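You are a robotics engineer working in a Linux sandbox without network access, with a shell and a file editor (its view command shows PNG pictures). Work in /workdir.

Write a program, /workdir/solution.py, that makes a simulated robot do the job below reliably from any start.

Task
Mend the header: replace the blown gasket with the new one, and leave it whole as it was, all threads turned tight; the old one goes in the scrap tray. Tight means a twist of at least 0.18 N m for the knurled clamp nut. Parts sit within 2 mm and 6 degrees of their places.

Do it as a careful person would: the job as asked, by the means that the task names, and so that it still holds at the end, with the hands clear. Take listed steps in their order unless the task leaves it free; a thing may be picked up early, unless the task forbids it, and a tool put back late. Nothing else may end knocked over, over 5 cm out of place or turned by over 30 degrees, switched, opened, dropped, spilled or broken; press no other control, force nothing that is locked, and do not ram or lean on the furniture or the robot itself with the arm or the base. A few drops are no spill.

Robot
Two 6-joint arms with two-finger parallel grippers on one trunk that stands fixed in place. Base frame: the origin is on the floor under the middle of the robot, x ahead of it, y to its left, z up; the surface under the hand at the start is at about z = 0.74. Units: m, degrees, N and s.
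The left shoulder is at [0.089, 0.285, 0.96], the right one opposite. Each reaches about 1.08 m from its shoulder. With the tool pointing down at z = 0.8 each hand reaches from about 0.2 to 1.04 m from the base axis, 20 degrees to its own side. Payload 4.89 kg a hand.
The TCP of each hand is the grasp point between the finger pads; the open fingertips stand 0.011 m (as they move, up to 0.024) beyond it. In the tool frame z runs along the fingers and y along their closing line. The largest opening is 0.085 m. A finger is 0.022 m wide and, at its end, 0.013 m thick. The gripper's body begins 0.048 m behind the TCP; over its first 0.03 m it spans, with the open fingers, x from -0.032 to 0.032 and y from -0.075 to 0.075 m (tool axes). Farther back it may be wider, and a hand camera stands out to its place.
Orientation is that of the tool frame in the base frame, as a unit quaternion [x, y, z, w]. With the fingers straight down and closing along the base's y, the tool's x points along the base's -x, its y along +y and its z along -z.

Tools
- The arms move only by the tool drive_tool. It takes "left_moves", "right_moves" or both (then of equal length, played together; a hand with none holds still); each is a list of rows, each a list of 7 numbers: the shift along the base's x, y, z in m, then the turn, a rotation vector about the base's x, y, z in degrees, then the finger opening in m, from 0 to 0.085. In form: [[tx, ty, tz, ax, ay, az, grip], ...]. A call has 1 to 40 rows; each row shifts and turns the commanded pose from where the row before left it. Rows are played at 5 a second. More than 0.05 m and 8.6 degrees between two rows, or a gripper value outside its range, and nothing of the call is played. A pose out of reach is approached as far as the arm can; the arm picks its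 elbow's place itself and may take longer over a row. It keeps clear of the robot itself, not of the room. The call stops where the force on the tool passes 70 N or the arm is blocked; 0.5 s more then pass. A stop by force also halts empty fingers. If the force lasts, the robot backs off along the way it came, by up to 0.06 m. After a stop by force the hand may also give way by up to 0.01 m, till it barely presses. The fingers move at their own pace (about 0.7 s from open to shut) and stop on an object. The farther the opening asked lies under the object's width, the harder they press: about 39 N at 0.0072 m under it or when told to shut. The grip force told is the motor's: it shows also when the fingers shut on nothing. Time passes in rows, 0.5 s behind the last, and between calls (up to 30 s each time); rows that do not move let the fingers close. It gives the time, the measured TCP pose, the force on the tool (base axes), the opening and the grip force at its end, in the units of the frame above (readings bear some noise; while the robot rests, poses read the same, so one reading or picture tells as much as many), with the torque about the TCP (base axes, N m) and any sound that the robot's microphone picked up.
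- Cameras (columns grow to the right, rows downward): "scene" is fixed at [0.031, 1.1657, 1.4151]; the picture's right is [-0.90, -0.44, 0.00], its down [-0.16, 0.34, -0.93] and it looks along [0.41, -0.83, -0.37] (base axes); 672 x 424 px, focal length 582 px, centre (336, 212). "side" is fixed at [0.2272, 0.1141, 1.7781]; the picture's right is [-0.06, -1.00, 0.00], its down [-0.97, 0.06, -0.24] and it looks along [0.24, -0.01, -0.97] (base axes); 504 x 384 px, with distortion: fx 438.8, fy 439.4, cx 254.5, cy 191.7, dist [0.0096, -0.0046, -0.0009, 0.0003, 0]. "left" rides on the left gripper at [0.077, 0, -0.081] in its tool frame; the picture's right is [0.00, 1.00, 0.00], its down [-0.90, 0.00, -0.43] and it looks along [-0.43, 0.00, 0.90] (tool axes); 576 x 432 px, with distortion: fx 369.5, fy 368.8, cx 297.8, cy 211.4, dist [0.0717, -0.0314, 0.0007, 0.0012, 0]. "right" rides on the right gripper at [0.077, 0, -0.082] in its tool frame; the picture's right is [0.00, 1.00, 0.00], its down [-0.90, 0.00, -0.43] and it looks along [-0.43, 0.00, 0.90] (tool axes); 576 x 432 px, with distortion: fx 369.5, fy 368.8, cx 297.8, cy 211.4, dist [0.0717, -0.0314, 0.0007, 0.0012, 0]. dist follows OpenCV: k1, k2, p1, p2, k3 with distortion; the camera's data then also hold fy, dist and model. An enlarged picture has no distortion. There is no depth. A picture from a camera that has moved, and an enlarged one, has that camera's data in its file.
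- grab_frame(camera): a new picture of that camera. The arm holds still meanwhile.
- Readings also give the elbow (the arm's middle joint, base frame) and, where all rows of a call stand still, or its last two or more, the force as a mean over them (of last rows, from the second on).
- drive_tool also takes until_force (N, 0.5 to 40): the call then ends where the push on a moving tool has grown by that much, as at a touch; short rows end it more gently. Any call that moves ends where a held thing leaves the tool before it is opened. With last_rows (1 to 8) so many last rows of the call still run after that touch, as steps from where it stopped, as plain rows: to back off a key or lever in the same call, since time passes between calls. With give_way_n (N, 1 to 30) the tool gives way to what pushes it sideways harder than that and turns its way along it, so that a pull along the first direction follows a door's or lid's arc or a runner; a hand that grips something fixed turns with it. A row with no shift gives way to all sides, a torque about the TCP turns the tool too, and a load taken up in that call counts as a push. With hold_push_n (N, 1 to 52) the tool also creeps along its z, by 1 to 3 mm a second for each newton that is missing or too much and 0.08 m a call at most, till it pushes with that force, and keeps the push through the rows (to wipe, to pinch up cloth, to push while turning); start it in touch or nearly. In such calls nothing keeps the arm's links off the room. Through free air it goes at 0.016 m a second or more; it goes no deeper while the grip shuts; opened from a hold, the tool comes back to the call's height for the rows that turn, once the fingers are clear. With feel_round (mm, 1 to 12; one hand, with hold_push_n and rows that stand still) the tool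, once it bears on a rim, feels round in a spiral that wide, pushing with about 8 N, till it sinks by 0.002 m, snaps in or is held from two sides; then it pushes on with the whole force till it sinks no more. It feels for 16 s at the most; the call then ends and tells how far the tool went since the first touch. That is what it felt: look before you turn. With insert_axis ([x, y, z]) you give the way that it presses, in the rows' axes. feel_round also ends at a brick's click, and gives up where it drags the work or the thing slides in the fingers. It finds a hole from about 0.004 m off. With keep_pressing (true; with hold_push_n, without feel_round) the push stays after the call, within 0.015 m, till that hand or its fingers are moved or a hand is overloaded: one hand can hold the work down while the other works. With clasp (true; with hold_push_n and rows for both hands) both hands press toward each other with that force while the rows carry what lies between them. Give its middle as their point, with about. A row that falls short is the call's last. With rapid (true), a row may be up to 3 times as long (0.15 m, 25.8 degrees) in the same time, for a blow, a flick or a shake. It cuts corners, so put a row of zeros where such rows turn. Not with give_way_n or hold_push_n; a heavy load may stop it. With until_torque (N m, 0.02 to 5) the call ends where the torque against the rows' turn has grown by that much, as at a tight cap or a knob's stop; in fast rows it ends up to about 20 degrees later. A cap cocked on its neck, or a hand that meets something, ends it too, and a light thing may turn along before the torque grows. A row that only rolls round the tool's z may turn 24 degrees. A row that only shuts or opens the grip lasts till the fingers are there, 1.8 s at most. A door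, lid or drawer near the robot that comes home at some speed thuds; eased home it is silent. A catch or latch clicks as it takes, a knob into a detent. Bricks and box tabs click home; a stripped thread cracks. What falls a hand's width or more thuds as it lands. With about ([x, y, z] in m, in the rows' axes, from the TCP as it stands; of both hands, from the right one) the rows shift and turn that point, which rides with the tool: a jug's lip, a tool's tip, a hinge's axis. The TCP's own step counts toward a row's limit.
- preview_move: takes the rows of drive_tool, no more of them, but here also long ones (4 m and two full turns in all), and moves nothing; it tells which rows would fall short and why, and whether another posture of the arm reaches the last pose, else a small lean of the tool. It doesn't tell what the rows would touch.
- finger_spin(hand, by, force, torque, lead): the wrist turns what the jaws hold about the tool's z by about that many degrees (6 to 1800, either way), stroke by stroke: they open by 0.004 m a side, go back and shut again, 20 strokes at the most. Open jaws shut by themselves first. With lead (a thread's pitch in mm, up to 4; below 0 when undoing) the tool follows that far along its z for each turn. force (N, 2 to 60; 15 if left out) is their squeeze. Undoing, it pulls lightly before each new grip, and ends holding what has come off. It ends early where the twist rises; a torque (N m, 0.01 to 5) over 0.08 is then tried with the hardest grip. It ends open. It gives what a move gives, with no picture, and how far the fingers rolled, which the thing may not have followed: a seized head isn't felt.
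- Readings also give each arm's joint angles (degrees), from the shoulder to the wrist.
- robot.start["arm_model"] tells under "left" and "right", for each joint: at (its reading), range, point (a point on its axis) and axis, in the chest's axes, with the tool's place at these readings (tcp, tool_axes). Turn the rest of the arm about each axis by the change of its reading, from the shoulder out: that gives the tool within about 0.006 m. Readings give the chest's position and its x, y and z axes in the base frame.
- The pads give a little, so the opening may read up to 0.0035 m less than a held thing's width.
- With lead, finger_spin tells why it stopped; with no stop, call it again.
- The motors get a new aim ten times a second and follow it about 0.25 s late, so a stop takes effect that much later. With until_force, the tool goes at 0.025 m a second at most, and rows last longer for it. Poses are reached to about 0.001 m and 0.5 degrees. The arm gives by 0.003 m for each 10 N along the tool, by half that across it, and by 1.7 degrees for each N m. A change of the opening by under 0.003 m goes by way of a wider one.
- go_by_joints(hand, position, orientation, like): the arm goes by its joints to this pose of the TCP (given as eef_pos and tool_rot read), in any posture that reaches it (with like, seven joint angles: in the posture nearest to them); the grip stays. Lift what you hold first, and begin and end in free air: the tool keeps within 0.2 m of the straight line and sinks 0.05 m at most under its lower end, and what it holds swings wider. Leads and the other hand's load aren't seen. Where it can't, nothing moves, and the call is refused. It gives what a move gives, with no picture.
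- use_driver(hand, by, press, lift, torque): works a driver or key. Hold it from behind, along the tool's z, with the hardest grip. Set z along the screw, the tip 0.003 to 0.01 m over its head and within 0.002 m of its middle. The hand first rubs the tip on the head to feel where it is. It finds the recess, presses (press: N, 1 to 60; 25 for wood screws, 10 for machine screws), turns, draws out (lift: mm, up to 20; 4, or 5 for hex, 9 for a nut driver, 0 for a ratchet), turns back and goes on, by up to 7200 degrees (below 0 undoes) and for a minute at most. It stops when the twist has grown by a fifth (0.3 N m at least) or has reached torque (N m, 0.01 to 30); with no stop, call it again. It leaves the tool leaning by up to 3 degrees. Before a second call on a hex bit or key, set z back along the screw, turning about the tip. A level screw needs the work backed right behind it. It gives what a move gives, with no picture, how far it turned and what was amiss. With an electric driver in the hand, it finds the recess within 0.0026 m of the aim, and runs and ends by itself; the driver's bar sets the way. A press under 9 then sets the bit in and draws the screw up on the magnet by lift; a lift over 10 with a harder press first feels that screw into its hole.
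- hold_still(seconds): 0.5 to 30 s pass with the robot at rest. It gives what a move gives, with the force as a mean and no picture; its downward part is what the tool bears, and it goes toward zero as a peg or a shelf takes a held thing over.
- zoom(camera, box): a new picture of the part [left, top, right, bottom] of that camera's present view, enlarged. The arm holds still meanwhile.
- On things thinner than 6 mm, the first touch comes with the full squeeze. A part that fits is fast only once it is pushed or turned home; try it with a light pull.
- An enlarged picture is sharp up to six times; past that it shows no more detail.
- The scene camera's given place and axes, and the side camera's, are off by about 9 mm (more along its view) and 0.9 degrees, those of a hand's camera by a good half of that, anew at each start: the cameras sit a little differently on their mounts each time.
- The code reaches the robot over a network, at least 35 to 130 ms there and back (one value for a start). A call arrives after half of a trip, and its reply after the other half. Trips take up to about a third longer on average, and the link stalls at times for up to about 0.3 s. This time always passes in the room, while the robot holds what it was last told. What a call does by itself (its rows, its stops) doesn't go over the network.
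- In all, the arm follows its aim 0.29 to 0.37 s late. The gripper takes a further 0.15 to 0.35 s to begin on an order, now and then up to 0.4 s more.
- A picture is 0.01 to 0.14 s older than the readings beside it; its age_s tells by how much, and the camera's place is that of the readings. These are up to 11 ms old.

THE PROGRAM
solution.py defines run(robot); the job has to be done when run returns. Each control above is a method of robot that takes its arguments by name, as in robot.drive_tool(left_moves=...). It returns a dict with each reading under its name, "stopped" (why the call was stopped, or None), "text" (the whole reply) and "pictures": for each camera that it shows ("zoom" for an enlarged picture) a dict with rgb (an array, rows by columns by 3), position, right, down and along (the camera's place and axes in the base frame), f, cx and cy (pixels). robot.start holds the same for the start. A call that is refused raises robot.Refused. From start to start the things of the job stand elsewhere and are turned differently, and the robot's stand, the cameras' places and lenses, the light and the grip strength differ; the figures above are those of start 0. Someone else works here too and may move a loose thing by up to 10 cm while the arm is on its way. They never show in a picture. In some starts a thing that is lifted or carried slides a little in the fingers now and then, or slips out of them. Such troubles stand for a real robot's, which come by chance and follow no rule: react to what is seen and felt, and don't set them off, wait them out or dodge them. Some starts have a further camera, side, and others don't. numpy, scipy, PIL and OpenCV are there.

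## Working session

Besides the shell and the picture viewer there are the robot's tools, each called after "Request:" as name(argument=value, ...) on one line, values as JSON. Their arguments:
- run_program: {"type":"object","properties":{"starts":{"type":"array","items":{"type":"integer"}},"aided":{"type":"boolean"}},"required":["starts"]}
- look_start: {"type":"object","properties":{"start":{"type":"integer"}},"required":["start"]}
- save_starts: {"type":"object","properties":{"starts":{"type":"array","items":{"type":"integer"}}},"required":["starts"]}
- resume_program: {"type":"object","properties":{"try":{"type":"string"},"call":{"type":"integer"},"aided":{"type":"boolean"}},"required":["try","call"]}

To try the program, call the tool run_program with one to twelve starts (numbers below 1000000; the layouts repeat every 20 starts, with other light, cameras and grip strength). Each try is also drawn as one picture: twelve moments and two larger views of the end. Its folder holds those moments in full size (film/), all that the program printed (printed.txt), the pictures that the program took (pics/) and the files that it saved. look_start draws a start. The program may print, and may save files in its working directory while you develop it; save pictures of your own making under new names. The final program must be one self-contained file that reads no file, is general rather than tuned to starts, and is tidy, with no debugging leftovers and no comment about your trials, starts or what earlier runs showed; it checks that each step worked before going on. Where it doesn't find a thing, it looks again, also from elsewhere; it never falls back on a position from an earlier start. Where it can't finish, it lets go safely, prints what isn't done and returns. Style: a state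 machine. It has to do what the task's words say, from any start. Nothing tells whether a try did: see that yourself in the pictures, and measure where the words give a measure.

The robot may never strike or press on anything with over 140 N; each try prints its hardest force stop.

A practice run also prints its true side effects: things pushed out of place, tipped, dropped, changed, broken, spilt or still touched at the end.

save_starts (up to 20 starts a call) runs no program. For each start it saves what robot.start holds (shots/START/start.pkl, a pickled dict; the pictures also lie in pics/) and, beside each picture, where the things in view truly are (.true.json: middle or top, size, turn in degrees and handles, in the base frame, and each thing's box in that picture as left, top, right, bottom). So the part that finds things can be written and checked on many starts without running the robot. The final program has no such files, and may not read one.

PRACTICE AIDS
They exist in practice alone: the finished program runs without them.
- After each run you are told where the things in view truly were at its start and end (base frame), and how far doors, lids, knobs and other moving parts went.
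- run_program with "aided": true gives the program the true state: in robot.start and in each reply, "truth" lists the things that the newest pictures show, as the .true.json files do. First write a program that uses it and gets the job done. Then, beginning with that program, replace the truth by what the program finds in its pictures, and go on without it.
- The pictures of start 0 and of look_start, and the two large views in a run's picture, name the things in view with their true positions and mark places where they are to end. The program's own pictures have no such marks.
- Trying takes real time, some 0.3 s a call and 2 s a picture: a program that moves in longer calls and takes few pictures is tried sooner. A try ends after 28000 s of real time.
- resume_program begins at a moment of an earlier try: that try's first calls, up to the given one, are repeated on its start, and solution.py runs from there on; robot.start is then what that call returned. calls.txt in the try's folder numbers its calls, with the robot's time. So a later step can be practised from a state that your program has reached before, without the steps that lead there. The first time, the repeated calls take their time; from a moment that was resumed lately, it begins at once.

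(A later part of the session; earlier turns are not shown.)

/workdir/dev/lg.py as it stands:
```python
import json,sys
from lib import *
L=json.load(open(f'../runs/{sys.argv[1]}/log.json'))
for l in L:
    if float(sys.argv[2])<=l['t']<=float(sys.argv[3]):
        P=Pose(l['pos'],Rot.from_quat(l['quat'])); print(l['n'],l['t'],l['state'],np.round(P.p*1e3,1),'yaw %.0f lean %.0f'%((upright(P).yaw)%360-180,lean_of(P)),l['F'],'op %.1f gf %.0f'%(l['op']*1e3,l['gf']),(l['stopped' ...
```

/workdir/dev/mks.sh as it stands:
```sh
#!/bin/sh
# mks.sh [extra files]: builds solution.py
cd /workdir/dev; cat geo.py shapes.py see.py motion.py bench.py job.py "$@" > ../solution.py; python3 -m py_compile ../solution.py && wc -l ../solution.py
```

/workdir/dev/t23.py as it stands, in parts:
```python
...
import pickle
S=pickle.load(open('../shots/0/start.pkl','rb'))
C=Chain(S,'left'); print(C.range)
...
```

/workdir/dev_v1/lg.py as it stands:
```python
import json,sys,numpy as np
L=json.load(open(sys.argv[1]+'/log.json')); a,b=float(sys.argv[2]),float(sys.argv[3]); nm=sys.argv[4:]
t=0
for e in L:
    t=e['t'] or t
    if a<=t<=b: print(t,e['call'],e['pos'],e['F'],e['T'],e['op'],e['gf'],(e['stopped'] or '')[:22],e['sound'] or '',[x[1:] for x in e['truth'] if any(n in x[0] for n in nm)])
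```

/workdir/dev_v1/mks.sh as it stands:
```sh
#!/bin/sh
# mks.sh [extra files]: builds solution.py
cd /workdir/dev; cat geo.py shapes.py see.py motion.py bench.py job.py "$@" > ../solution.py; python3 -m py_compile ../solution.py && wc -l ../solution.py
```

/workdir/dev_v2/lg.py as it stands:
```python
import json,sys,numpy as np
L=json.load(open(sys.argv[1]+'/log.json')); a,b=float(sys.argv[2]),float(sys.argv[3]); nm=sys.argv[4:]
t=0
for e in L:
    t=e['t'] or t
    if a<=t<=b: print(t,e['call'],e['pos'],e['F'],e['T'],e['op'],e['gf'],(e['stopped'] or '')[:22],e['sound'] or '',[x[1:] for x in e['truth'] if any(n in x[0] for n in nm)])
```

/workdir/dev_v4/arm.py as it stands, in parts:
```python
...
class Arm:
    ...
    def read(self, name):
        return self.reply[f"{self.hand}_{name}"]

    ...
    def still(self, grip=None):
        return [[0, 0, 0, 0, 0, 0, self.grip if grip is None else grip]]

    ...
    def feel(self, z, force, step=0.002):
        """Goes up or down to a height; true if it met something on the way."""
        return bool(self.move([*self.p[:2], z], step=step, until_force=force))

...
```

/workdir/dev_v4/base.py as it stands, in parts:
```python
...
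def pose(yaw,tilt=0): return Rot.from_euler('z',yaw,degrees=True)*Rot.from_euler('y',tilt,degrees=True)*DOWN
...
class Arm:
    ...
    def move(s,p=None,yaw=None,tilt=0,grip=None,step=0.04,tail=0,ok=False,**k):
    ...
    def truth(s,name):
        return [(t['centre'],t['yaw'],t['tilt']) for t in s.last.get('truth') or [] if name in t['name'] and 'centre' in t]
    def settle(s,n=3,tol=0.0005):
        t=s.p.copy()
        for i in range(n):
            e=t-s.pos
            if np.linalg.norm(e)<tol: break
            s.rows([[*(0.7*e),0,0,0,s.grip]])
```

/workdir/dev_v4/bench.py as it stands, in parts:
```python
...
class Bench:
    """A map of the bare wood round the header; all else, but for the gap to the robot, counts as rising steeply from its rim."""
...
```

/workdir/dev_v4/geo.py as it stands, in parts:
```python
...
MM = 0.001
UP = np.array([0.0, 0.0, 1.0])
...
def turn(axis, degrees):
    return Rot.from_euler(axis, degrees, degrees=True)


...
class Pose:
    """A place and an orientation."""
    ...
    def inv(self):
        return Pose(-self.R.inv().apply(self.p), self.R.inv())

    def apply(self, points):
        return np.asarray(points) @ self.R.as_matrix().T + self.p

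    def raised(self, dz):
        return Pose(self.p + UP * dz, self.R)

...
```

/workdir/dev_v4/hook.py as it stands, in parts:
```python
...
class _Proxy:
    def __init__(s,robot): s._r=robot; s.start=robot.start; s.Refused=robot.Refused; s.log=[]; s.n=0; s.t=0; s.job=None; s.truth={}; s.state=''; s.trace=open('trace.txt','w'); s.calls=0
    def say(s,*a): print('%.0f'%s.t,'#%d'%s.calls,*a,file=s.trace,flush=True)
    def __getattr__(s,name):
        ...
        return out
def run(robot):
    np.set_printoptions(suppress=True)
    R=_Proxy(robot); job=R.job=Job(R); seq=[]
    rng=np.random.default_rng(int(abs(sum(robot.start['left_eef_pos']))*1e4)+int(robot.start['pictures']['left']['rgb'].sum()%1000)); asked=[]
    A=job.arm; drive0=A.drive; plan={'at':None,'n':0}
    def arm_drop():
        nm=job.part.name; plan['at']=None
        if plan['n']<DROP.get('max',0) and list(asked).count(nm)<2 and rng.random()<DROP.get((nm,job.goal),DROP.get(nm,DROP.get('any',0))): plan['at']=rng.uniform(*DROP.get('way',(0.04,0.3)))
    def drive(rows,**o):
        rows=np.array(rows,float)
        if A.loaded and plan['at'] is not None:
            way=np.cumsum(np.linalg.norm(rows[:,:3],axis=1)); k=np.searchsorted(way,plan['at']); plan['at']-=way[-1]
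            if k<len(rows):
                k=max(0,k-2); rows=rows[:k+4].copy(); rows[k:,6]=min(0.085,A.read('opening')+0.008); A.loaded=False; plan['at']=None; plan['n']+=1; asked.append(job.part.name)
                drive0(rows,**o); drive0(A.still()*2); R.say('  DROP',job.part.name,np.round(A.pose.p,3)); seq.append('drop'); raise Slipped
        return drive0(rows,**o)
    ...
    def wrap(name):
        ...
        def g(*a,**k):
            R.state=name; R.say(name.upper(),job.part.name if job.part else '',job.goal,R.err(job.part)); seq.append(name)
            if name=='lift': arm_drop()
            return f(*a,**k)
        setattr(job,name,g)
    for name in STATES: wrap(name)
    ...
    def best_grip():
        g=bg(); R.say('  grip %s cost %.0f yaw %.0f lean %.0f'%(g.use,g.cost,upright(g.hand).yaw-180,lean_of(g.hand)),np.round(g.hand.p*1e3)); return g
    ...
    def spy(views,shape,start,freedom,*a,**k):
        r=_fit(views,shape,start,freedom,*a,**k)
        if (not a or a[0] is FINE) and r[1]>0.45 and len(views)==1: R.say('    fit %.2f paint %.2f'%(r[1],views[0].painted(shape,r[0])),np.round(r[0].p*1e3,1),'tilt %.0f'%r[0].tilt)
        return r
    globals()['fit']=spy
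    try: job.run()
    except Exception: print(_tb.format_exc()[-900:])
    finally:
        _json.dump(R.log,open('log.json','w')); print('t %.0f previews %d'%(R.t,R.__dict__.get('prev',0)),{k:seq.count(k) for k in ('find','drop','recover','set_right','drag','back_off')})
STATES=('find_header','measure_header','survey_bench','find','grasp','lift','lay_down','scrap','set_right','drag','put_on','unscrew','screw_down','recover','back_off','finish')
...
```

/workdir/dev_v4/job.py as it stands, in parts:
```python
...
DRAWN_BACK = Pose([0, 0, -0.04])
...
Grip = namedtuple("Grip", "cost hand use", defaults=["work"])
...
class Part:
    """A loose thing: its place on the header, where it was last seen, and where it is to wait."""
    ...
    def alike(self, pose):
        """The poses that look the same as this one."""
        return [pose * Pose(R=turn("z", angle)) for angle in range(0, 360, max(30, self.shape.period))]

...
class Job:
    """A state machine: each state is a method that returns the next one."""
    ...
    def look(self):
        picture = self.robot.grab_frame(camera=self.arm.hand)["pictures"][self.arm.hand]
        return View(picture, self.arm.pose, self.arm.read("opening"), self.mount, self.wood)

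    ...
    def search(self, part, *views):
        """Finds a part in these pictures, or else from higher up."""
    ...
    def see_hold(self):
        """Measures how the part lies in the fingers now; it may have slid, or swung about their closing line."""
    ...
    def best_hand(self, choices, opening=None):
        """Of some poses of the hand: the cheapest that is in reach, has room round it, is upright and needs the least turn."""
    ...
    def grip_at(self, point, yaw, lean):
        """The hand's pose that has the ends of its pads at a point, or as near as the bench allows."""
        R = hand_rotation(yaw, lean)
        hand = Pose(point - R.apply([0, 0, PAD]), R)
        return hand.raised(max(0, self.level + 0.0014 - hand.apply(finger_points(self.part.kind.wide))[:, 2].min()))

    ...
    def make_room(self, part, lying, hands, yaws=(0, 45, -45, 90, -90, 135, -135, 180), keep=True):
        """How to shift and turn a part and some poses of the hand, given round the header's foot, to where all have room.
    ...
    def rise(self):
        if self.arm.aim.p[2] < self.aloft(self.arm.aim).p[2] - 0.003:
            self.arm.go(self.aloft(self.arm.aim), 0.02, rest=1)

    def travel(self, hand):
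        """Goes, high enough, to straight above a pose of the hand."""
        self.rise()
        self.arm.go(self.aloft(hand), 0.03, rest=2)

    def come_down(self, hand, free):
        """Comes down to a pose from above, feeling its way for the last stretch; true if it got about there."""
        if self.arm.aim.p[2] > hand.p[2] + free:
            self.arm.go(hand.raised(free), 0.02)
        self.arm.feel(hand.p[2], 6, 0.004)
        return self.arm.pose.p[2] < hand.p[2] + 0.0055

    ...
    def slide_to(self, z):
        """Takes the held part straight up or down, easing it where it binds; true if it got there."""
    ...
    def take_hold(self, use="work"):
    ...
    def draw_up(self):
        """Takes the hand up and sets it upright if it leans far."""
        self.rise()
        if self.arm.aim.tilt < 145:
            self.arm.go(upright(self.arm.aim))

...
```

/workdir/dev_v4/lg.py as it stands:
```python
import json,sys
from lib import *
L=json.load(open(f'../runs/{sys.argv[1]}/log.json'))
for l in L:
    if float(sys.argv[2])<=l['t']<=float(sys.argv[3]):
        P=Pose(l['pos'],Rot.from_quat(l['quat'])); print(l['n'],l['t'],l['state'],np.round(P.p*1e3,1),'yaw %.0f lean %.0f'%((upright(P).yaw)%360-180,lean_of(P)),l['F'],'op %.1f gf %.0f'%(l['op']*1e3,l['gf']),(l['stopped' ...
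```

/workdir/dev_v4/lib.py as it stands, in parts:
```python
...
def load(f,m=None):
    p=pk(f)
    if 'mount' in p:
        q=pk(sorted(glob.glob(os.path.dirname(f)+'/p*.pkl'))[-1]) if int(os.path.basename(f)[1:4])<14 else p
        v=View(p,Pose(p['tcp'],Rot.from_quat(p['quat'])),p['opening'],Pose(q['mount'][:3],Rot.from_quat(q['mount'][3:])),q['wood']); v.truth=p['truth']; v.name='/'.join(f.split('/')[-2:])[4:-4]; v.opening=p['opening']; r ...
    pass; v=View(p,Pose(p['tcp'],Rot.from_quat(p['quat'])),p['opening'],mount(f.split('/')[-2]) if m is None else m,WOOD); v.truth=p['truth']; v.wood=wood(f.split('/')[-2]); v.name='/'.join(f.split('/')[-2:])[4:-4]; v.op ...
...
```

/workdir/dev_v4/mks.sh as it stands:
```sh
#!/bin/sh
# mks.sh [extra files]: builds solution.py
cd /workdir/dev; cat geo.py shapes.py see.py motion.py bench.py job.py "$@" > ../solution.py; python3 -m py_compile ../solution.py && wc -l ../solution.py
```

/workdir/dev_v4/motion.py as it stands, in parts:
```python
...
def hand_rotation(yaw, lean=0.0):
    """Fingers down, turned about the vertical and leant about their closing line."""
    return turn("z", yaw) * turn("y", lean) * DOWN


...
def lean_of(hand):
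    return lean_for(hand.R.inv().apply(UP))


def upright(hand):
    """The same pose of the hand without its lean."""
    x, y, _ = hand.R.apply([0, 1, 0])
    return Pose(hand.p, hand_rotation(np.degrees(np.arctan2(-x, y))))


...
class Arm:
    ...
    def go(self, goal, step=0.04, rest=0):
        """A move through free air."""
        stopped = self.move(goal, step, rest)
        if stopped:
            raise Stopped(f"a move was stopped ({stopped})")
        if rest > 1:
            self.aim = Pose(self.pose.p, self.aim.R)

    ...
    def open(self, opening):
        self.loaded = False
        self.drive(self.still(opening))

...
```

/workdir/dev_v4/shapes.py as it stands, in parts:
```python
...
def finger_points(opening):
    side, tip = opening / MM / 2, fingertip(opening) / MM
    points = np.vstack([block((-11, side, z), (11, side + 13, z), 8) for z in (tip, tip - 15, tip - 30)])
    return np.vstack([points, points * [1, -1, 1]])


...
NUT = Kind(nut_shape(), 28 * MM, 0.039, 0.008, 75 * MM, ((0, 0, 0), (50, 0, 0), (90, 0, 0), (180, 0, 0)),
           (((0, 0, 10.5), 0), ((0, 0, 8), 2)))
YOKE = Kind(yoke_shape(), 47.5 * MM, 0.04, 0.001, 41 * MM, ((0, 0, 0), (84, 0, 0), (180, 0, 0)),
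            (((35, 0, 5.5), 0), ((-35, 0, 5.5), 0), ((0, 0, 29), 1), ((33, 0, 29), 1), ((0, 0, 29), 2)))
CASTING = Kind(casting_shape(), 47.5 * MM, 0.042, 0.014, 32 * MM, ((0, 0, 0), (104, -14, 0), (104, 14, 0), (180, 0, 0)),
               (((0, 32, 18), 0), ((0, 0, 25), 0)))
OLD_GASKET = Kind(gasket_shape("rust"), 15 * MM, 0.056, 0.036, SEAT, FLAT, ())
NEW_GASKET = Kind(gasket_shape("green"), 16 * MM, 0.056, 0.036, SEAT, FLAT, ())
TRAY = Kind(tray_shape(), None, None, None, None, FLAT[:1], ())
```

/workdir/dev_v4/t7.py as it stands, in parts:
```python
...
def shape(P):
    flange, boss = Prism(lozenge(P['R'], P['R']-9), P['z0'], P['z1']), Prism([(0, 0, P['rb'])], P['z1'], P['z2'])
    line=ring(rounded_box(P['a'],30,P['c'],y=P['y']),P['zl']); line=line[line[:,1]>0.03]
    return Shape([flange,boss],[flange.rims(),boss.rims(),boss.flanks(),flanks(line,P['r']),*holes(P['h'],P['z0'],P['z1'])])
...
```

```bash
cd /workdir/dev; sed -n 40,64p lib.py; grep -m3 -n "SURVEY\|FIND " ../runs/029_start53/trace.txt; sed -n '/^509/,/^554/p' ../runs/029_start53/trace.txt | cut -c1-170; python3 - <<'E'
import pickle
for s in (0,5):
    S=pickle.load(open(f'/workdir/shots/{s}/start.pkl','rb')); print(S.keys(), S['chest position'],S['arm_model']['left']['at'])
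E
```

```text
import functools
@functools.cache
def wood(run):
    p=pk(files(run,'v0')[0]); t=View(p,Pose(),0.08,Pose(),WOOD).tint.reshape(-1,2); return np.median(t[np.linalg.norm(t-WOOD,axis=1)<0.15],0)

KEY={'firstnut':0,'secondnut':1,'yoke':2,'casting':3,'oldgasket':4,'newgasket':5}
TN=['nut','nut','yoke','casting','old gasket','new gasket','tray']
class FakeArm: pass
def mock(run):
    F=sorted(glob.glob(f'/workdir/runs/{run}/p*.pkl')); V=[load(f) for f in F if 'measureheader' in f][-10:]
    j=Job.__new__(Job); j.held=j.part=j.bench=j.rest=j.use=None; j.bad_grips=[]
    y=truth(V[3],'yoke')[0]; j.header=Pose([*y.p[:2],0.74],y.R); j.header=fit(V[3:],HEADER,j.header,(5,5,5,0,0,5)).pose
    def seated(name,kind,x=0): pl=j.header*Pose([x*MM,0,kind.seat]); return Part(name,kind,pl,pl)
    j.parts=[seated('first nut',NUT,35),seated('second nut',NUT,-35),seated('yoke',YOKE),seated('casting',CASTING),seated('old gasket',OLD_GASKET),seated('new gasket',NEW_GASKET),Part('scrap tray',TRAY)]
    j.parts[5].pose=None; j.views=V; j.files=F; j.old,j.tray=j.parts[4],j.parts[6]
    return j
def sync(j,v,cur=None):
    for i,(p,n) in enumerate(zip(j.parts,TN)):
        T=truth(v,n)
        if n=='nut':
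            if i==cur or cur not in (0,1):
                T=[t for t in T if t.apart(j.parts[1-i].pose)>0.01] if i==cur else [t for t in T if t.apart(p.pose)<0.01]
                if T: p.pose=min(T,key=p.pose.apart)
        elif T: p.pose=T[0]
14:35 #23 SURVEY_BENCH  None 
40:35 #27 FIND first nut the bench at [427.   39.8 814.3] yaw -89.9 tilt 0.0 err [-0.  -0.2 -0.7] 0.1 tilt 0
59:174 #70 FIND first nut the bench at [326.8   3.7 739.3] yaw -104.8 tilt 0.1 err [ 0.8 -0.3 -0.7] 0.2 tilt 0
509 #235 FIND yoke the bench at [319.2  74.2 736.3] yaw 178.6 tilt 1.6 err [  1.7 -14.8   2.3] -2.4 tilt 83
509 #237   grip work cost 1 yaw -1 lean 0 [318.  74. 784.]
512 #239   pic p038_find_yoke
512 #239     fit 0.60 paint 1.00 [316.9 105.5 748.6] tilt 84
512 #239     fit 0.61 paint 1.00 [316.9 105.5 748.5] tilt 84
524 #244   pic p039_find_yoke
524 #244   askew 0.73
524 #244   search yoke at [316.7 105.6 748.5] yaw -179.2 tilt 82.7 err [-0.1 -0.3 -0.4] -0.2 tilt 83
524 #244 FIND yoke the bench at [316.7 105.6 748.5] yaw -179.2 tilt 82.7 err [-0.1 -0.3 -0.4] -0.2 tilt 83
524 #247   grip turn cost 38 yaw -269 lean -18 [282.  95. 765.]
536 #249   pic p040_find_yoke
536 #249     fit 0.84 paint 0.97 [316.8 105.5 748.2] tilt 84
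536 #249     fit 0.84 paint 0.97 [316.8 105.4 748.7] tilt 84
536 #249   search yoke at [316.8 105.4 748.7] yaw -179.3 tilt 83.9 err [-0.  -0.5 -0.5] -0.3 tilt 83
536 #249 GRASP yoke the bench at [316.8 105.4 748.7] yaw -179.3 tilt 83.9 err [-0.  -0.5 -0.5] -0.3 tilt 83
536 #250   grip turn cost 35 yaw -269 lean -25 [282.  93. 766.]
544 #256   pic p041_grasp_yoke
544 #256     fit 0.57 paint 0.93 [316.9 105.6 748.3] tilt 84
544 #256     fit 0.53 paint 0.93 [316.9 105.  748.9] tilt 84
546 #257 LIFT yoke the bench at [316.9 105.  748.9] yaw -179.3 tilt 84.3 err [-0.9  0.1 -0.4] 0.7 tilt 86
553 #260   pic p042_lift_yoke
553 #260     fit 0.82 paint 0.97 [317.9 105.8 869.9] tilt 86
553 #260     fit 0.82 paint 0.97 [318.  105.9 869.8] tilt 86
553 #260   hold True [ -4.9 -35.4  21.5] at [318.  105.9 869.8] yaw -180.0 tilt 86.1 err [ 0.   0.9 -1. ] 0.0 tilt 86
553 #260 SET_RIGHT yoke the bench at [318.  105.9 869.8] yaw -180.0 tilt 86.1 err [ 0.   0.9 -1. ] 0.0 tilt 86
553 #261     preview hort: row 9 (row 9: the arm would meet the robot's body; short by 0.036 m and 0.0 degree
553 #262     preview hort: row 9 (row 9: the arm would meet the robot's body; short by 0.045 m and 0.0 degree
586 #269   stop [0.2944, 0.0787, 0.7617] [0.4, -0.4, 0.7] [-0.04, -0.01, -0.01] the force on the tool changed by as much as was asked; the c
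594 #273 FIND yoke the bench at [281.  115.2 746.7] yaw -44.9 tilt 1.0 err [-29.7 -36.7   6.7] -7.9 tilt 180
594 #274   grip work cost 1 yaw -45 lean 0 [282. 115. 794.]
599 #276   pic p043_find_yoke
599 #276     fit 0.84 paint 0.92 [310.6 152.5 772.6] tilt 180
599 #276     fit 0.89 paint 0.93 [310.4 152.6 773.2] tilt 180
599 #276   search yoke at [310.4 152.6 773.2] yaw -36.5 tilt 179.6 err [-0.5  0.6 -0.8] 0.5 tilt 180
599 #276 FIND yoke the bench at [310.4 152.6 773.2] yaw -36.5 tilt 179.6 err [-0.5  0.6 -0.8] 0.5 tilt 180
599 #279   grip turn cost 76 yaw -307 lean -25 [334. 126. 782.]
609 #281   pic p044_find_yoke
609 #281     fit 0.88 paint 0.98 [311.3 152.3 772.9] tilt 179
609 #281     fit 0.88 paint 0.98 [311.3 152.2 773.2] tilt 179
609 #281   search yoke at [311.3 152.2 773.2] yaw -36.6 tilt 179.3 err [ 0.4  0.3 -0.8] 0.4 tilt 180
609 #281 GRASP yoke the bench at [311.3 152.2 773.2] yaw -36.6 tilt 179.3 err [ 0.4  0.3 -0.8] 0.4 tilt 180
609 #284   grip turn cost 75 yaw -307 lean -25 [335. 126. 782.]
615 #287   pic p045_grasp_yoke
615 #287     fit 0.81 paint 1.00 [311.3 152.  773.1] tilt 179
615 #287     fit 0.81 paint 1.00 [311.3 152.  773. ] tilt 179
617 #288 LIFT yoke the bench at [311.3 152.  773. ] yaw -36.6 tilt 179.4 err [ 0.4  0.1 -1. ] 0.4 tilt 180
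624 #291   pic p046_lift_yoke
624 #291     fit 0.82 paint 0.99 [311.6 152.5 881.7] tilt 180
624 #291     fit 0.81 paint 0.99 [311.7 152.5 881.7] tilt 180
624 #291   hold True [-2.3 34.9 11.8] at [311.7 152.5 881.7] yaw -35.8 tilt 179.9 err [ 0.7  0.5 -1.3] 1.2 tilt 180
624 #291 SET_RIGHT yoke the bench at [311.7 152.5 881.7] yaw -35.8 tilt 179.9 err [ 0.7  0.5 -1.3] 1.2 tilt 180
624 #292     preview hort: row 7 (row 7: the arm would meet the robot's body; short by 0.017 m and 0.0 degree
624 #293     preview hort: row 8 (row 8: the arm would meet the robot's body; short by 0.042 m and 0.0 degree
624 #294     preview hort: row 7 (row 7: the arm would meet the robot's body; short by 0.004 m and 0.0 degree
624 #295     preview hort: row 8 (row 8: the arm would meet the robot's body; short by 0.042 m and 0.0 degree
655 #302   stop [0.2893, 0.077, 0.7618] [0.6, 0.6, -0.9] [0.01, 0.09, -0.04] the force on the tool changed by as much as was asked; the c
663 #306 FIND yoke the bench at [320.6  94.8 754. ] yaw -165.2 tilt 94.9 err [-1.7  4.2  1.6] -0.2 tilt 83
663 #308   grip turn cost 40 yaw -75 lean -25 [284.  98. 768.]
666 #310   pic p047_find_yoke
666 #310     fit 0.84 paint 0.59 [321.8  90.  748.2] tilt 84
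666 #310     fit 0.86 paint 0.59 [321.7  90.2 748.8] tilt 84
666 #310   search yoke at [321.7  90.2 748.8] yaw -165.1 tilt 84.2 err [-0.7 -0.4 -0.5] -0.1 tilt 83
666 #310 GRASP yoke the bench at [321.7  90.2 748.8] yaw -165.1 tilt 84.2 err [-0.7 -0.4 -0.5] -0.1 tilt 83
666 #312   grip turn cost 35 yaw -75 lean -25 [285.  93. 766.]
679 #318   pic p048_grasp_yoke
679 #318     fit 0.71 paint 0.62 [321.8  90.6 748.7] tilt 85
679 #318     fit 0.64 paint 0.61 [321.6  91.1 749.1] tilt 85
683 #321 LIFT yoke the bench at [321.6  91.1 749.1] yaw -165.1 tilt 84.6 err [ 0.2  0.4 -1.3] -0.1 tilt 87
690 #324   pic p049_lift_yoke
690 #324     fit 0.80 paint 0.88 [321.2  89.3 870.4] tilt 88
690 #324     fit 0.78 paint 0.88 [321.2  89.3 870.5] tilt 88
690 #324   hold True [-5.3 35.1 20.9] at [321.2  89.3 870.5] yaw -164.4 tilt 88.2 err [ 0.6 -0.4 -1. ] 0.6 tilt 87
690 #324 SET_RIGHT yoke the bench at [321.2  89.3 870.5] yaw -164.4 tilt 88.2 err [ 0.6 -0.4 -1. ] 0.6 tilt 87
690 #325     preview hort: row 4 (row 4: the arm would meet the robot's body; short by 0.012 m and 0.0 degree
690 #326     preview hort: row 5 (row 5: the arm would meet the robot's body; short by 0.044 m and 0.0 degree
690 #328     preview hort: row 5 (row 5: the arm would meet the robot's body; short by 0.006 m and 0.0 degree
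690 #329     preview hort: row 5 (row 5: the arm would meet the robot's body; short by 0.044 m and 0.0 degree
690 #330     preview hort: row 4 (row 4: the arm would meet the robot's body; short by 0.038 m and 0.0 degree
718 #337   stop [0.2576, 0.0844, 0.7615] [0.2, 0.1, -0.4] [-0.03, 0.04, -0.02] the force on the tool changed by as much as was asked; the c
726 #341 FIND yoke the bench at [287.5 108.4 746.6] yaw -165.5 tilt 3.1 err [ 16.2 -37.8   6.5] -12.5 tilt 180
726 #343   grip work cost 2 yaw -345 lean 0 [287. 110. 794.]
731 #345   pic p050_find_yoke
731 #345     fit 0.89 paint 0.93 [270.9 146.4 772.5] tilt 180
731 #345     fit 0.90 paint 0.93 [270.8 146.2 773.2] tilt 180
731 #345   search yoke at [270.8 146.2 773.2] yaw -153.5 tilt 179.6 err [-0.2 -0.7 -0.8] -0.5 tilt 180
731 #345 FIND yoke the bench at [270.8 146.2 773.2] yaw -153.5 tilt 179.6 err [-0.2 -0.7 -0.8] -0.5 tilt 180
731 #348   grip turn cost 78 yaw -64 lean -11 [238. 133. 783.]
740 #350   pic p051_find_yoke
740 #350     fit 0.91 paint 0.88 [270.6 146.5 772.8] tilt 180
740 #350     fit 0.90 paint 0.88 [270.6 146.5 773. ] tilt 180
740 #350   search yoke at [270.6 146.5 773. ] yaw -153.3 tilt 179.7 err [-0.4 -0.6 -1. ] -0.3 tilt 180
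740 #350 GRASP yoke the bench at [270.6 146.5 773. ] yaw -153.3 tilt 179.7 err [-0.4 -0.6 -1. ] -0.3 tilt 180
740 #353   grip turn cost 77 yaw -63 lean -11 [238. 134. 783.]
748 #357   pic p052_grasp_yoke
748 #357     fit 0.88 paint 0.92 [271.  146.2 772.8] tilt 180
748 #357     fit 0.87 paint 0.92 [270.9 146.4 773. ] tilt 180
752 #360 LIFT yoke the bench at [270.9 146.4 773. ] yaw -153.4 tilt 179.6 err [-0.1 -0.7 -1. ] -0.4 tilt 180
758 #363   pic p053_lift_yoke
758 #363     fit 0.84 paint 0.99 [270.6 145.1 878.7] tilt 179
758 #363     fit 0.85 paint 0.99 [270.7 145.1 878.6] tilt 179
758 #363   hold True [-1.8 34.8 10.6] at [270.7 145.1 878.6] yaw -153.0 tilt 179.4 err [-0.2 -0.  -1.4] -0.0 tilt 180
758 #363 SET_RIGHT yoke the bench at [270.7 145.1 878.6] yaw -153.0 tilt 179.4 err [-0.2 -0.  -1.4] -0.0 tilt 180
758 #364     preview hort: row 4 (row 4: the arm would meet the robot's body; short by 0.013 m and 0.0 degree
758 #365     preview hort: row 5 (row 5: the arm would meet the robot's body; short by 0.038 m and 0.0 degree
786 #372   stop [0.2856, 0.0761, 0.7682] [0.6, 0.3, 0.2] [0.02, -0.01, -0.03] the force on the tool changed by as much as was asked; the c
794 #376 FIND yoke the bench at [316.2  57.5 761.5] yaw 134.8 tilt 109.3 err [5.6 5.8 4.9] -0.2 tilt 83
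794 #378   grip turn cost 45 yaw -135 lean -25 [300.  91. 774.]
797 #380   pic p054_find_yoke
797 #380     fit 0.48 paint 0.41 [314.9  56.8 761.7] tilt 112
797 #380     fit 0.48 paint 0.40 [315.4  57.4 763.4] tilt 112
797 #380     fit 0.88 paint 0.64 [310.   51.  748.2] tilt 84
797 #380     fit 0.89 paint 0.64 [310.2  51.2 748.8] tilt 84
797 #380   search yoke at [310.2  51.2 748.8] yaw 134.7 tilt 84.1 err [ 0.2  0.1 -0.4] -0.3 tilt 83
797 #380 FIND yoke the bench at [310.2  51.2 748.8] yaw 134.7 tilt 84.1 err [ 0.2  0.1 -0.4] -0.3 tilt 83
797 #381   grip turn cost 35 yaw -135 lean -25 [294.  85. 766.]
803 #383   pic p055_find_yoke
803 #383     fit 0.89 paint 0.56 [310.   50.8 748.3] tilt 84
803 #383     fit 0.86 paint 0.56 [310.2  51.  748.8] tilt 84
803 #383   search yoke at [310.2  51.  748.8] yaw 134.9 tilt 83.9 err [ 0.1 -0.1 -0.4] -0.1 tilt 83
803 #383 GRASP yoke the bench at [310.2  51.  748.8] yaw 134.9 tilt 83.9 err [ 0.1 -0.1 -0.4] -0.1 tilt 83
803 #384   grip turn cost 35 yaw -135 lean -25 [294.  84. 766.]
809 #388   pic p056_grasp_yoke
809 #388     fit 0.81 paint 0.80 [310.1  50.9 748.2] tilt 84
809 #388     fit 0.69 paint 0.80 [310.8  51.6 748.8] tilt 84
814 #392 LIFT yoke the bench at [310.8  51.6 748.8] yaw 135.0 tilt 84.0 err [-0.2  0.6 -0.4] 0.0 tilt 85
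821 #395   pic p057_lift_yoke
821 #395     fit 0.86 paint 0.90 [309.1  51.5 871.3] tilt 86
821 #395     fit 0.85 paint 0.90 [309.1  51.4 871.2] tilt 86
821 #395   hold True [-4.7 35.1 21.8] at [309.1  51.4 871.2] yaw 135.5 tilt 85.8 err [-0.1 -0.5 -0.5] 0.5 tilt 85
821 #395 SET_RIGHT yoke the bench at [309.1  51.4 871.2] yaw 135.5 tilt 85.8 err [-0.1 -0.5 -0.5] 0.5 tilt 85
821 #396     preview hort: row 4 (row 4: the arm would meet the robot's body; short by 0.012 m and 0.0 degree
821 #397     preview hort: row 3 (row 3: the arm would meet the robot's body; short by 0.044 m and 0.0 degree
821 #399     preview hort: row 4 (row 4: the arm would meet the robot's body; short by 0.006 m and 0.0 degree
821 #400     preview hort: row 3 (row 3: the arm would meet the robot's body; short by 0.044 m and 0.0 degree
821 #401     preview hort: row 4 (row 4: the arm would meet the robot's body; short by 0.039 m and 0.0 degree
850 #408   stop [0.2571, 0.0852, 0.7614] [-0.8, 0.3, 0.2] [-0.01, 0.09, 0.02] the force on the tool changed by as much as was asked; the c
858 #412 FIND yoke the bench at [286.8 110.2 746.5] yaw -165.7 tilt 1.0 err [  6.5 -41.7   6.5] 3.3 tilt 180
858 #414   grip work cost 1 yaw -346 lean 0 [286. 110. 794.]
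863 #416   pic p058_find_yoke
863 #416     fit 0.81 paint 0.93 [280.  152.3 772.4] tilt 179
863 #416     fit 0.83 paint 0.93 [279.8 152.  773.3] tilt 179
863 #416   search yoke at [279.8 152.  773.3] yaw -169.3 tilt 179.4 err [-0.1  0.1 -0.7] -0.3 tilt 180
863 #416 FIND yoke the bench at [279.8 152.  773.3] yaw -169.3 tilt 179.4 err [-0.1  0.1 -0.7] -0.3 tilt 180
863 #417     preview hort: row 4 (row 4: the arm would meet the robot's body; short by 0.034 m and 0.0 degree
863 #420   grip turn cost 80 yaw -79 lean -11 [245. 149. 783.]
873 #422   pic p059_find_yoke
873 #422     fit 0.89 paint 0.83 [280.  151.9 773.1] tilt 180
873 #422     fit 0.89 paint 0.83 [280.  151.9 773.1] tilt 180
873 #422   search yoke at [280.  151.9 773.1] yaw -169.0 tilt 179.6 err [ 0.1 -0.2 -0.9] 0.0 tilt 180
873 #422 GRASP yoke the bench at [280.  151.9 773.1] yaw -169.0 tilt 179.6 err [ 0.1 -0.2 -0.9] 0.0 tilt 180
873 #423     preview hort: row 2 (row 2: the arm would meet the robot's body; short by 0.039 m and 0.0 degree
873 #427   grip turn cost 79 yaw -79 lean -11 [245. 148. 783.]
881 #432   pic p060_grasp_yoke
881 #432     fit 0.82 paint 0.87 [280.  152.3 772.8] tilt 180
881 #432     fit 0.81 paint 0.87 [279.9 152.5 773.1] tilt 180
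885 #435 LIFT yoke the bench at [279.9 152.5 773.1] yaw -169.0 tilt 179.6 err [-0.1  0.4 -0.9] 0.0 tilt 180
891 #438   pic p061_lift_yoke
891 #438     fit 0.82 paint 0.98 [280.1 151.  878.6] tilt 180
891 #438     fit 0.83 paint 0.98 [280.  151.  878.6] tilt 180
891 #438   hold True [-1.9 35.  11. ] at [280.  151.  878.6] yaw -168.8 tilt 179.7 err [-0.  -0.1 -1.4] 0.2 tilt 180
891 #438 SET_RIGHT yoke the bench at [280.  151.  878.6] yaw -168.8 tilt 179.7 err [-0.  -0.1 -1.4] 0.2 tilt 180
891 #439     preview hort: row 4 (row 4: the arm would meet the robot's body; short by 0.013 m and 0.0 degree
891 #440     preview hort: row 5 (row 5: the arm would meet the robot's body; short by 0.037 m and 0.0 degree
926 #451 FIND yoke the bench at [314.7  58.3 761.3] yaw 134.8 tilt 109.0 err [5.1 5.6 4.8] 0.8 tilt 83
dict_keys(['stopped', 'text', 't', 'left_eef_pos', 'left_tool_rot', 'left_wrist_force', 'left_ft_torque', 'left_opening', 'left_grasp_force', 'left_joint angles', 'left_elbow', 'right_eef_pos', 'right_tool_rot', 'right_wrist_force', 'right_ft_torque', 'right_opening', 'right_grasp_force', 'right_joint angles', 'right_elbow', 'chest position', 'chest axes', 'pictures', 'arm_model']) [0.0, -0.0, 0.9602] [-12.11, 17.61, 0.0, 80.28, 97.89, 90.0, -12.11]
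dict_keys(['stopped', 'text', 't', 'left_eef_pos', 'left_tool_rot', 'left_wrist_force', 'left_ft_torque', 'left_opening', 'left_grasp_force', 'left_joint angles', 'left_elbow', 'right_eef_pos', 'right_tool_rot', 'right_wrist_force', 'right_ft_torque', 'right_opening', 'right_grasp_force', 'right_joint angles', 'right_elbow', 'chest position', 'chest axes', 'pictures', 'arm_model']) [0.0001, 0.0, 0.96] [-3.7, 6.04, 0.0, 96.17, 102.23, 89.98, -3.69]
```

```bash
cd /workdir/dev; python3 - <<'E'
s=open('hook.py').read()
s=s.replace("def run(robot):\n    np.set_printoptions(suppress=True)\n    R=_Proxy(robot); job=R.job=Job(R); seq=[]\n",
'''def _pp(p): return None if p is None else [*p.p,*p.R.as_quat()]
def _up(a): return None if a is None else Pose(a[:3],Rot.from_quat(a[3:]))
def _dump(j):
    return dict(header=_pp(j.header),mount=_pp(j.mount),wood=list(j.wood),rest=_pp(j.rest),parts=[(p.name,_pp(p.place),_pp(p.pose),_pp(p.spot)) for p in j.parts],steps=[(p.name,g) for p,g in j.steps])
def _bench(j): return {k:np.asarray(v).astype(np.float16 if k in('from_rim','beyond') else float).tolist() for k,v in j.bench.__dict__.items() if k in('centre','corner','from_rim','beyond')}
def _restore(j,d):
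    j.header,j.mount,j.wood,j.rest=_up(d['header']),_up(d['mount']),np.array(d['wood']),_up(d['rest'])
    j.parts=[Part(n,k,_up(a),_up(b)) for (n,a,b,c),k in zip(d['parts'],(NUT,NUT,YOKE,CASTING,OLD_GASKET,NEW_GASKET,TRAY))]
    for p,q in zip(j.parts,d['parts']): p.spot=_up(q[3])
    j.old,j.tray=j.parts[4],j.parts[6]; by={p.name:p for p in j.parts}; j.steps=[(by[n],g) for n,g in d['steps']]
    b=j.bench=Bench.__new__(Bench); b.__dict__.update({k:np.array(v) for k,v in d['bench'].items()}); b.blocked=[]
    st=np.arange(2*b.HALF+1)*b.CELL; b.grid=np.stack(np.meshgrid(st,st,[0],indexing='ij'),-1)[:,:,0]+b.corner
    j.part,j.goal=j.steps[0]
def run(robot):
    np.set_printoptions(suppress=True)
    R=_Proxy(robot); seq=[]
    if RESUME:
        import base64,zlib
        saved=_json.loads(zlib.decompress(base64.b64decode(RESUME)))
        R.start={**robot.start,'arm_model':saved['arm_model'],'pictures':{'left':dict(position=[0,0,0],right=[1,0,0],down=[0,1,0],along=[0,0,1],rgb=np.zeros(1))}}
        if 'left_eef_pos' not in R.start: R.start.update({k:v for k,v in robot.hold_still(seconds=0.5).items() if k!='pictures'})
    job=R.job=Job(R)
    if RESUME:
        _restore(job,saved)
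        def resumed():
            job.arm.drive(job.arm.still()); job.search(job.part,job.look()); return EXPERIMENT(job,R) if EXPERIMENT else job.find
        job.find_header=resumed
''')
s=s.replace("sum(robot.start['left_eef_pos']))*1e4)+int(robot.start['pictures']","sum(R.start['left_eef_pos']))*1e4)+int(R.start['pictures']")
s=s.replace("            if name=='lift': arm_drop()\n","            if name=='lift': arm_drop()\n            if name=='find': R.states[R.calls]=_dump(job)\n")
s=s.replace("s.calls=0\n","s.calls=0; s.states={}\n")
s=s.replace("        _json.dump(R.log,open('log.json','w'));","        if job.bench: _json.dump(dict(states=R.states,bench=_bench(job)),open('states.json','w'))\n        _json.dump(R.log,open('log.json','w'));")
s=s.replace("DROP={}\n","DROP={}\nRESUME=EXPERIMENT=None\n")
open('hook.py','w').write(s)
E
cat > mkres.py <<'E'
# mkres.py RUN CALL: writes resume.py with the job's state at the FIND at or before that call
from t17 import *
import re,base64,zlib
src=open('hook.py').read(); exec(src[src.index('def _pp'):src.index('def run(robot)')].replace('_json','json'))
run,call=sys.argv[1],int(sys.argv[2]); f=f'../runs/{run}/states.json'
if os.path.exists(f):
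    S=json.load(open(f)); k=max(int(k) for k in S['states'] if int(k)<=call); d=S['states'][str(k)]; d['bench']=S['bench']; print('state at',k)
else:
    j=job(run); j.wood=j.views[-1].wood; by={p.name:p for p in j.parts}
    for l in open(f'../runs/{run}/trace.txt'):
        if int(l.split()[1][1:])>call: break
        m=re.search(r'(FIND|search) ([a-z ]+?) (the \w+ )?at \[(.*?)\] yaw (\S+) tilt (\S+)',l)
        if not m: continue
        p=by[m[2]]; p.pose=Pose(np.array(m[4].split(),float)*MM,turn('z',float(m[5]))*turn('x',float(m[6])))
        if m[1]=='FIND':
            while (j.steps[0][0].name,j.steps[0][1])!=(m[2],m[3].strip()):
                q,g=j.steps.pop(0); q.spot=q.pose if g=='the bench' else None
    d=_dump(j); d['bench']=_bench(j)
d['arm_model']=pickle.load(open('../shots/0/start.pkl','rb'))['arm_model']
print(d['steps'][0],[(n,np.round(np.array(b[:3])*1e3)) for n,a,b,c in d['parts']])
open('resume.py','w').write('RESUME=%r\n'%base64.b64encode(zlib.compress(json.dumps(d,default=lambda a:np.asarray(a).tolist()).encode())))
E
python3 mkres.py 029_start53 248; ls -la resume.py
```

```text
('yoke', 'the bench') [('first nut', array([327.,   4., 739.])), ('second nut', array([287., 145., 739.])), ('yoke', array([317., 106., 748.])), ('casting', array([427.,  75., 771.])), ('old gasket', array([427.,  75., 769.])), ('new gasket', array([508., -75., 740.])), ('scrap tray', array([ 326., -121.,  741.]))]
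-rw-r--r-- 1 agent agent 58303 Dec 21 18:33 resume.py
```

```bash
cd /workdir/dev; cat > x1.py <<'E'
def EXPERIMENT(job,R):
    part,arm=job.part,job.arm
    def T():
        t=R.truth['clamp yoke'][0]; return '%s t%s'%(np.round(np.array(t['centre'])*1e3).astype(int),t['tilt'])
    def locate():
        for _ in range(2):
            job.travel(job.best_grip().hand); job.search(part,job.look())
    for hz,up,pl,lam in [(9,3,-10,60),(9,3,-10,60),(9,1.5,-10,60),(9,0,-10,60),(8,3,-13,60),(9,1.5,-8,64),(9,4.5,-10,60)]:
        job.tries=0; job.bad_grips=[]; arm.grip=part.kind.wide
        locate()
        for _ in range(3):
            if 70<part.pose.tilt<100: break
            if part.pose.tilt>150:
                st=job.grasp
                while st!=job.find: st=st()
            else:
                away=part.pose.R.apply([0,1,0]); away*=np.sign(away@(np.array([0.31,0.075,0])-part.pose.p*[1,1,0]))
                h=job.best_hand([Grip(0,Pose(part.pose.p+UP*0.05-away*0.032,hand_rotation(part.pose.yaw+a))) for a in (90,270)],0).hand
                arm.open(0); job.travel(h); arm.go(h,0.02); arm.go(Pose(h.p+away*0.024,h.R),0.002); job.rise(); arm.grip=part.kind.wide
            locate()
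        ch=[]
        for same in part.alike(part.pose):
            for x in (35,-35):
                ax=same.R.apply([1,0,0])
                for yaw in np.degrees(np.arctan2(ax[0],-ax[1]))+np.array([0,180]):
                    h=job.grip_at(same.apply(np.array([x,0,hz])*MM)+UP*up*MM,yaw,pl)
                    if (Pose(R=hand_rotation(0,60))*h.inv()*same).tilt<30: ch.append(Grip(0,h))
        h=job.best_hand(ch).hand; job.travel(h); job.come_down(h,0.04); arm.settle(h.p)
        job.take_hold('turn'); job.slide_to(0.89); arm.drive(arm.still()); job.see_hold()
        trial=Pose(R=hand_rotation(0,lam))
        pts=np.vstack([(trial*job.held).apply(part.shape.points),trial.apply(finger_points(arm.read('opening')))])
        trial.p=job.header.p-[*pts[:,:2].mean(0),pts[:,2].min()]
        hand=job.make_room(part,trial*job.held,[trial,trial*DRAWN_BACK],range(0,360,15),False)*trial
        job.travel(upright(hand)); job.travel(hand); arm.go(hand.raised(0.05),0.02)
        if not arm.feel(hand.p[2]+0.006,5,0.004): arm.feel(hand.p[2]-0.005,4,0.0015)
        a=T(); z=arm.pose.p[2]-hand.p[2]; held=job.held
        part.pose,job.held=arm.pose*job.held,None; arm.open(part.kind.wide); b=T()
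        arm.move(arm.aim*DRAWN_BACK,0.01); job.draw_up(); arm.drive(arm.still())
        print(hz,up,pl,lam,'held',np.round(held.p*1e3,1),'dz %.1f'%(z*1e3),'|',a,'|',b,'|',T(),flush=True)
E
./mks.sh hook.py resume.py x1.py
```

```text
1795 ../solution.py
```

Request:
resume_program(try="029_start53", call=248, aided=true)

```text
start 53: the program ran to its end; ended at 808 s after 201 calls; force stops 0; side effects: none; picture: runs/030_start53/film.png
truly, at the start (base frame, m): new gasket middle [0.465, -0.073, 0.759], turned -74.0 degrees; header casting middle [0.456, 0.075, 0.788], turned -90.0 degrees; clamp yoke middle [0.427, 0.075, 0.798], turned -90.0 degrees; knurled clamp nut middle [0.427, 0.11, 0.823], turned -90.0 degrees; knurled clamp nut middle [0.427, 0.04, 0.823], turned -90.0 degrees; blown gasket middle [0.427, 0.075, 0.771], turned -90.0 degrees; scrap tray top [0.326, -0.123, 0.744], turned -86.0 degrees; wet header leaflet middle [0.633, 0.005, 0.873], turned -89.0 degrees; whistle leaflet middle [0.631, -0.435, 0.873], turned -90.0 degrees; gasket rest middle [0.465, -0.073, 0.749], turned -74.0 degrees; whistle lever middle [0.333, -0.309, 0.764], turned -90.0 degrees; scrap tray middle [0.326, -0.123, 0.751], turned -86.0 degrees
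truly, at the end (base frame, m): new gasket middle [0.461, -0.072, 0.759], turned -88.0 degrees; header casting middle [0.457, 0.075, 0.788], turned -90.0 degrees; clamp yoke middle [0.326, 0.133, 0.76], turned -173.0 degrees; knurled clamp nut middle [0.292, 0.161, 0.748], turned 65.0 degrees; knurled clamp nut middle [0.313, -0.001, 0.748], turned 90.0 degrees; blown gasket middle [0.428, 0.075, 0.771], turned -90.0 degrees; scrap tray top [0.326, -0.123, 0.744], turned -86.0 degrees; scrap tray middle [0.326, -0.123, 0.751], turned -86.0 degrees; gasket rest middle [0.465, -0.073, 0.749], turned -74.0 degrees; whistle leaflet middle [0.631, -0.435, 0.873], turned -90.0 degrees; whistle bell middle [0.333, -0.535, 0.773], turned -90.0 degrees; spacer sleeve middle [0.333, -0.47, 0.771], turned -90.0 degrees; wet header leaflet middle [0.633, 0.005, 0.873], turned -89.0 degrees; acorn nut middle [0.339, -0.413, 0.763], turned -90.0 degrees; whistle parts board middle [0.299, -0.435, 0.753], turned -90.0 degrees; valve spring middle [0.263, -0.26, 0.759], turned -90.0 degrees
9 3 -10 60 held [ -7.3 -35.6  28. ] dz -0.0 | [250 114 759] t13 | [245 115 758] t7 | [248 122 751] t83
9 3 -10 60 held [-8.3 35.  22.1] dz 1.0 | [328 107 760] t13 | [329 107 759] t15 | [326 133 760] t132
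Stopped: the hand cannot reach where it must for the yoke. Not done: yoke to the bench, casting to the bench, old gasket to the tray, new gasket to the header, casting to the header, yoke to the header, first nut to the header, second nut to the header.
t 808 previews 102 {'find': 0, 'drop': 0, 'recover': 0, 'set_right': 0, 'drag': 0, 'back_off': 0}
```

```bash
cd /workdir/dev; python3 - <<'E'
import json
from lib import *
L=json.load(open('../runs/030_start53/log.json'))
for i,l in enumerate(L):
    P=Pose(l['pos'],Rot.from_quat(l['quat']))
    if lean_of(P)>55 and P.p[2]<0.80: print(l['n'],l['t'],np.round(P.p*1e3,1),'yaw %.0f lean %.1f'%((upright(P).yaw)%360-180,lean_of(P)),l['F'],'op %.1f'%(l['op']*1e3),l['sound'],[t[1:] for t in l['truth'] if 'yoke' in t[0]])
E
ls ../runs/030_start53/ ../runs/030_start53/film
```

```text
58 647.6 [268.1  76.6 767.7] yaw -120 lean 60.1 [-0.1, 0.2, -2.8] op 18.1 None [[[0.25, 0.114, 0.764], 150.0, 13]]
59 650.0 [268.1  75.7 762. ] yaw -120 lean 60.2 [-1.1, -1.5, 0.4] op 18.1 None [[[0.25, 0.114, 0.759], 150.0, 13]]
60 651.4 [268.3  75.8 760.8] yaw -120 lean 60.2 [0.1, -0.3, -0.2] op 40.5 None [[[0.245, 0.115, 0.758], 148.0, 7]]
61 652.4 [268.3  75.8 760.8] yaw -120 lean 60.2 [-0.3, -0.1, 0.4] op 40.5 None [[[0.245, 0.115, 0.758], 148.0, 7]]
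96 716.0 [292.8  89.3 765.6] yaw -90 lean 59.9 [-0.3, 0.0, -3.3] op 18.2 None [[[0.328, 0.107, 0.764], -180.0, 13]]
97 717.7 [293.2  89.3 761.7] yaw -90 lean 60.0 [-0.6, 0.4, 0.4] op 18.2 None [[[0.328, 0.107, 0.76], -180.0, 13]]
98 719.1 [293.2  89.3 761.7] yaw -90 lean 60.0 [0.5, -0.7, -0.5] op 40.2 None [[[0.329, 0.107, 0.759], -179.0, 15]]
99 720.9 [293.5  53.7 782. ] yaw -90 lean 60.0 [0.8, 0.5, -0.3] op 40.2 None [[[0.326, 0.133, 0.76], -173.0, 132]]
../runs/030_start53/:
calls.txt
film
film.png
log.json
p001_findheader_yoke.pkl
p002_findheader_yoke.pkl
p003_findheader_yoke.pkl
p004_findheader_yoke.pkl
p005_findheader_yoke.pkl
p006_findheader_yoke.pkl
p007_findheader_yoke.pkl
p008_findheader_yoke.pkl
p009_findheader_yoke.pkl
p010_findheader_yoke.pkl
p011_findheader_yoke.pkl
p012_findheader_yoke.pkl
p013_findheader_yoke.pkl
p014_findheader_yoke.pkl
p015_findheader_yoke.pkl
p016_findheader_yoke.pkl
p017_findheader_yoke.pkl
p018_findheader_yoke.pkl
p019_findheader_yoke.pkl
p020_findheader_yoke.pkl
p021_findheader_yoke.pkl
pics
printed.txt
solution.py
states.json
trace.txt

../runs/030_start53/film:
00_0s.png
01_25s.png
02_77s.png
03_106s.png
04_146s.png
05_184s.png
06_254s.png
07_321s.png
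08_425s.png
09_549s.png
10_678s.png
11_808s.png
```

```bash
cd /workdir/dev; grep -A8 "#59 " ../runs/030_start53/trace.txt | cut -c1-200; python3 lg.py 030_start53 649 660 yoke; python3 - <<'E'
import json
for l in json.load(open('../runs/030_start53/log.json')):
    if l['n'] in (61,62): print(l['stopped'])
E
```

```text
59 650.0 find_header [268.1  75.7 762. ] yaw -120 lean 60 [-1.1, -1.5, 0.4] op 18.1 gf 40   [[0.25, 0.114, 0.759], 150.0, 13]
60 651.4 find_header [268.3  75.8 760.8] yaw -120 lean 60 [0.1, -0.3, -0.2] op 40.5 gf 0   [[0.245, 0.115, 0.758], 148.0, 7]
61 652.4 find_header [268.3  75.8 760.8] yaw -120 lean 60 [-0.3, -0.1, 0.4] op 40.5 gf 0   [[0.245, 0.115, 0.758], 148.0, 7]
62 654.8 find_header [266.7  75.7 889.1] yaw -120 lean 60 [-0.9, 0.9, 0.3] op 40.5 gf 0   [[0.248, 0.122, 0.751], 140.0, 83]
63 657.8 find_header [268.5  75.8 889.7] yaw -120 lean -0 [0.7, 0.3, -0.1] op 40.5 gf 0   [[0.248, 0.122, 0.751], 140.0, 83]
64 658.8 find_header [268.5  75.8 889.6] yaw -120 lean -0 [-0.6, 0.1, -0.9] op 40.5 gf 0   [[0.248, 0.122, 0.751], 140.0, 83]
None
None
```

```bash
cd /workdir/dev; for s in 51 56 58 59 61 50; do echo $s $(grep -m1 "FIND first" ../runs/029_start$s/trace.txt | cut -c1-70); grep "GRASP yoke" ../runs/029_start$s/trace.txt | grep -v "tilt 0\." | head -4 | cut -c1-100; done
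```

```text
51 32 #27 FIND first nut the bench at [427.2 40.1 814.9] yaw -89.9 tilt
854 #460 GRASP yoke the header at [ 287.7 -140.7  760.7] yaw -123.5 tilt 79.9 err [ 0.4 -0.4  1.7] 0
56 33 #27 FIND first nut the bench at [526.8 -9.8 814.5] yaw -90.0 tilt
283 #127 GRASP yoke the bench at [526.8  25.1 784.6] yaw -90.1 tilt 1.6 err [-0.2 -0.3  3.5] -0.1 ti
361 #167 GRASP yoke the bench at [443.6 -45.3 771.6] yaw -40.0 tilt 133.3 err [-0.5  0.2 -0.1] -0.0 
417 #203 GRASP yoke the bench at [456.3  44.7 773.4] yaw -90.7 tilt 179.3 err [-0.5 -0.2 -0.6] 0.3 t
472 #231 GRASP yoke the bench at [337.4  36.6 748.7] yaw 119.6 tilt 83.6 err [ 1.1 -0.  -0.4] -0.4 t
58 35 #27 FIND first nut the bench at [427.1 140.1 814.9] yaw -89.9 tilt
283 #144 GRASP yoke the bench at [427.  175.1 784.8] yaw -90.0 tilt 1.2 err [ 0.1 -0.3  3.8] -0.0 ti
430 #216 GRASP yoke the bench at [417.6  -2.7 749.7] yaw -50.3 tilt 84.4 err [-0.4  0.5  0.3] -0.3 t
454 #233 GRASP yoke the bench at [434.6 -57.1 749.6] yaw -50.2 tilt 84.4 err [-0.4  0.   0.2] -0.2 t
527 #265 GRASP yoke the bench at [331.2 214.3 756.1] yaw -170.6 tilt 79.9 err [ 0.  -0.1  0.1] 0.4 t
59 35 #27 FIND first nut the bench at [476.9 39.8 814.8] yaw -90.0 tilt
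434 #200 GRASP yoke the bench at [415.6 108.5 749.3] yaw -112.4 tilt 84.2 err [-0.1 -0.   0. ] -0.4 
496 #228 GRASP yoke the bench at [426.8 132.1 749.3] yaw -80.2 tilt 84.2 err [0.1 0.2 0. ] -0.2 tilt
563 #259 GRASP yoke the bench at [313.7 200.2 773.7] yaw 0.1 tilt 179.4 err [-0.3  0.3 -0.3] 0.1 til
619 #283 GRASP yoke the bench at [357.7  95.4 749.2] yaw 119.4 tilt 83.8 err [ 0.4 -0.3  0.1] 0.4 ti
61 34 #27 FIND first nut the bench at [427. 40. 814.6] yaw -89.8 tilt
395 #194 GRASP yoke the bench at [259.9 -28.3 749.7] yaw -81.8 tilt 84.6 err [ 0.6 -0.9 -3.7] 1.2 ti
451 #221 GRASP yoke the bench at [235.2 -33.9 752.5] yaw -82.5 tilt 84.1 err [-0.   0.3 -0.8] 0.5 ti
462 #232 GRASP yoke the bench at [236.  -34.2 753.2] yaw -82.6 tilt 83.9 err [ 0.8  0.  -0. ] 0.4 ti
472 #244 GRASP yoke the bench at [235.7 -34.1 753. ] yaw -82.6 tilt 84.0 err [ 0.5  0.1 -0.2] 0.4 ti
50 34 #27 FIND first nut the bench at [527.1 139.9 815.5] yaw -90.0 tilt
349 #171 GRASP yoke the bench at [527.1 174.8 786.1] yaw -90.0 tilt 1.1 err [ 0.2 -0.5  5.1] 0.0 til
```

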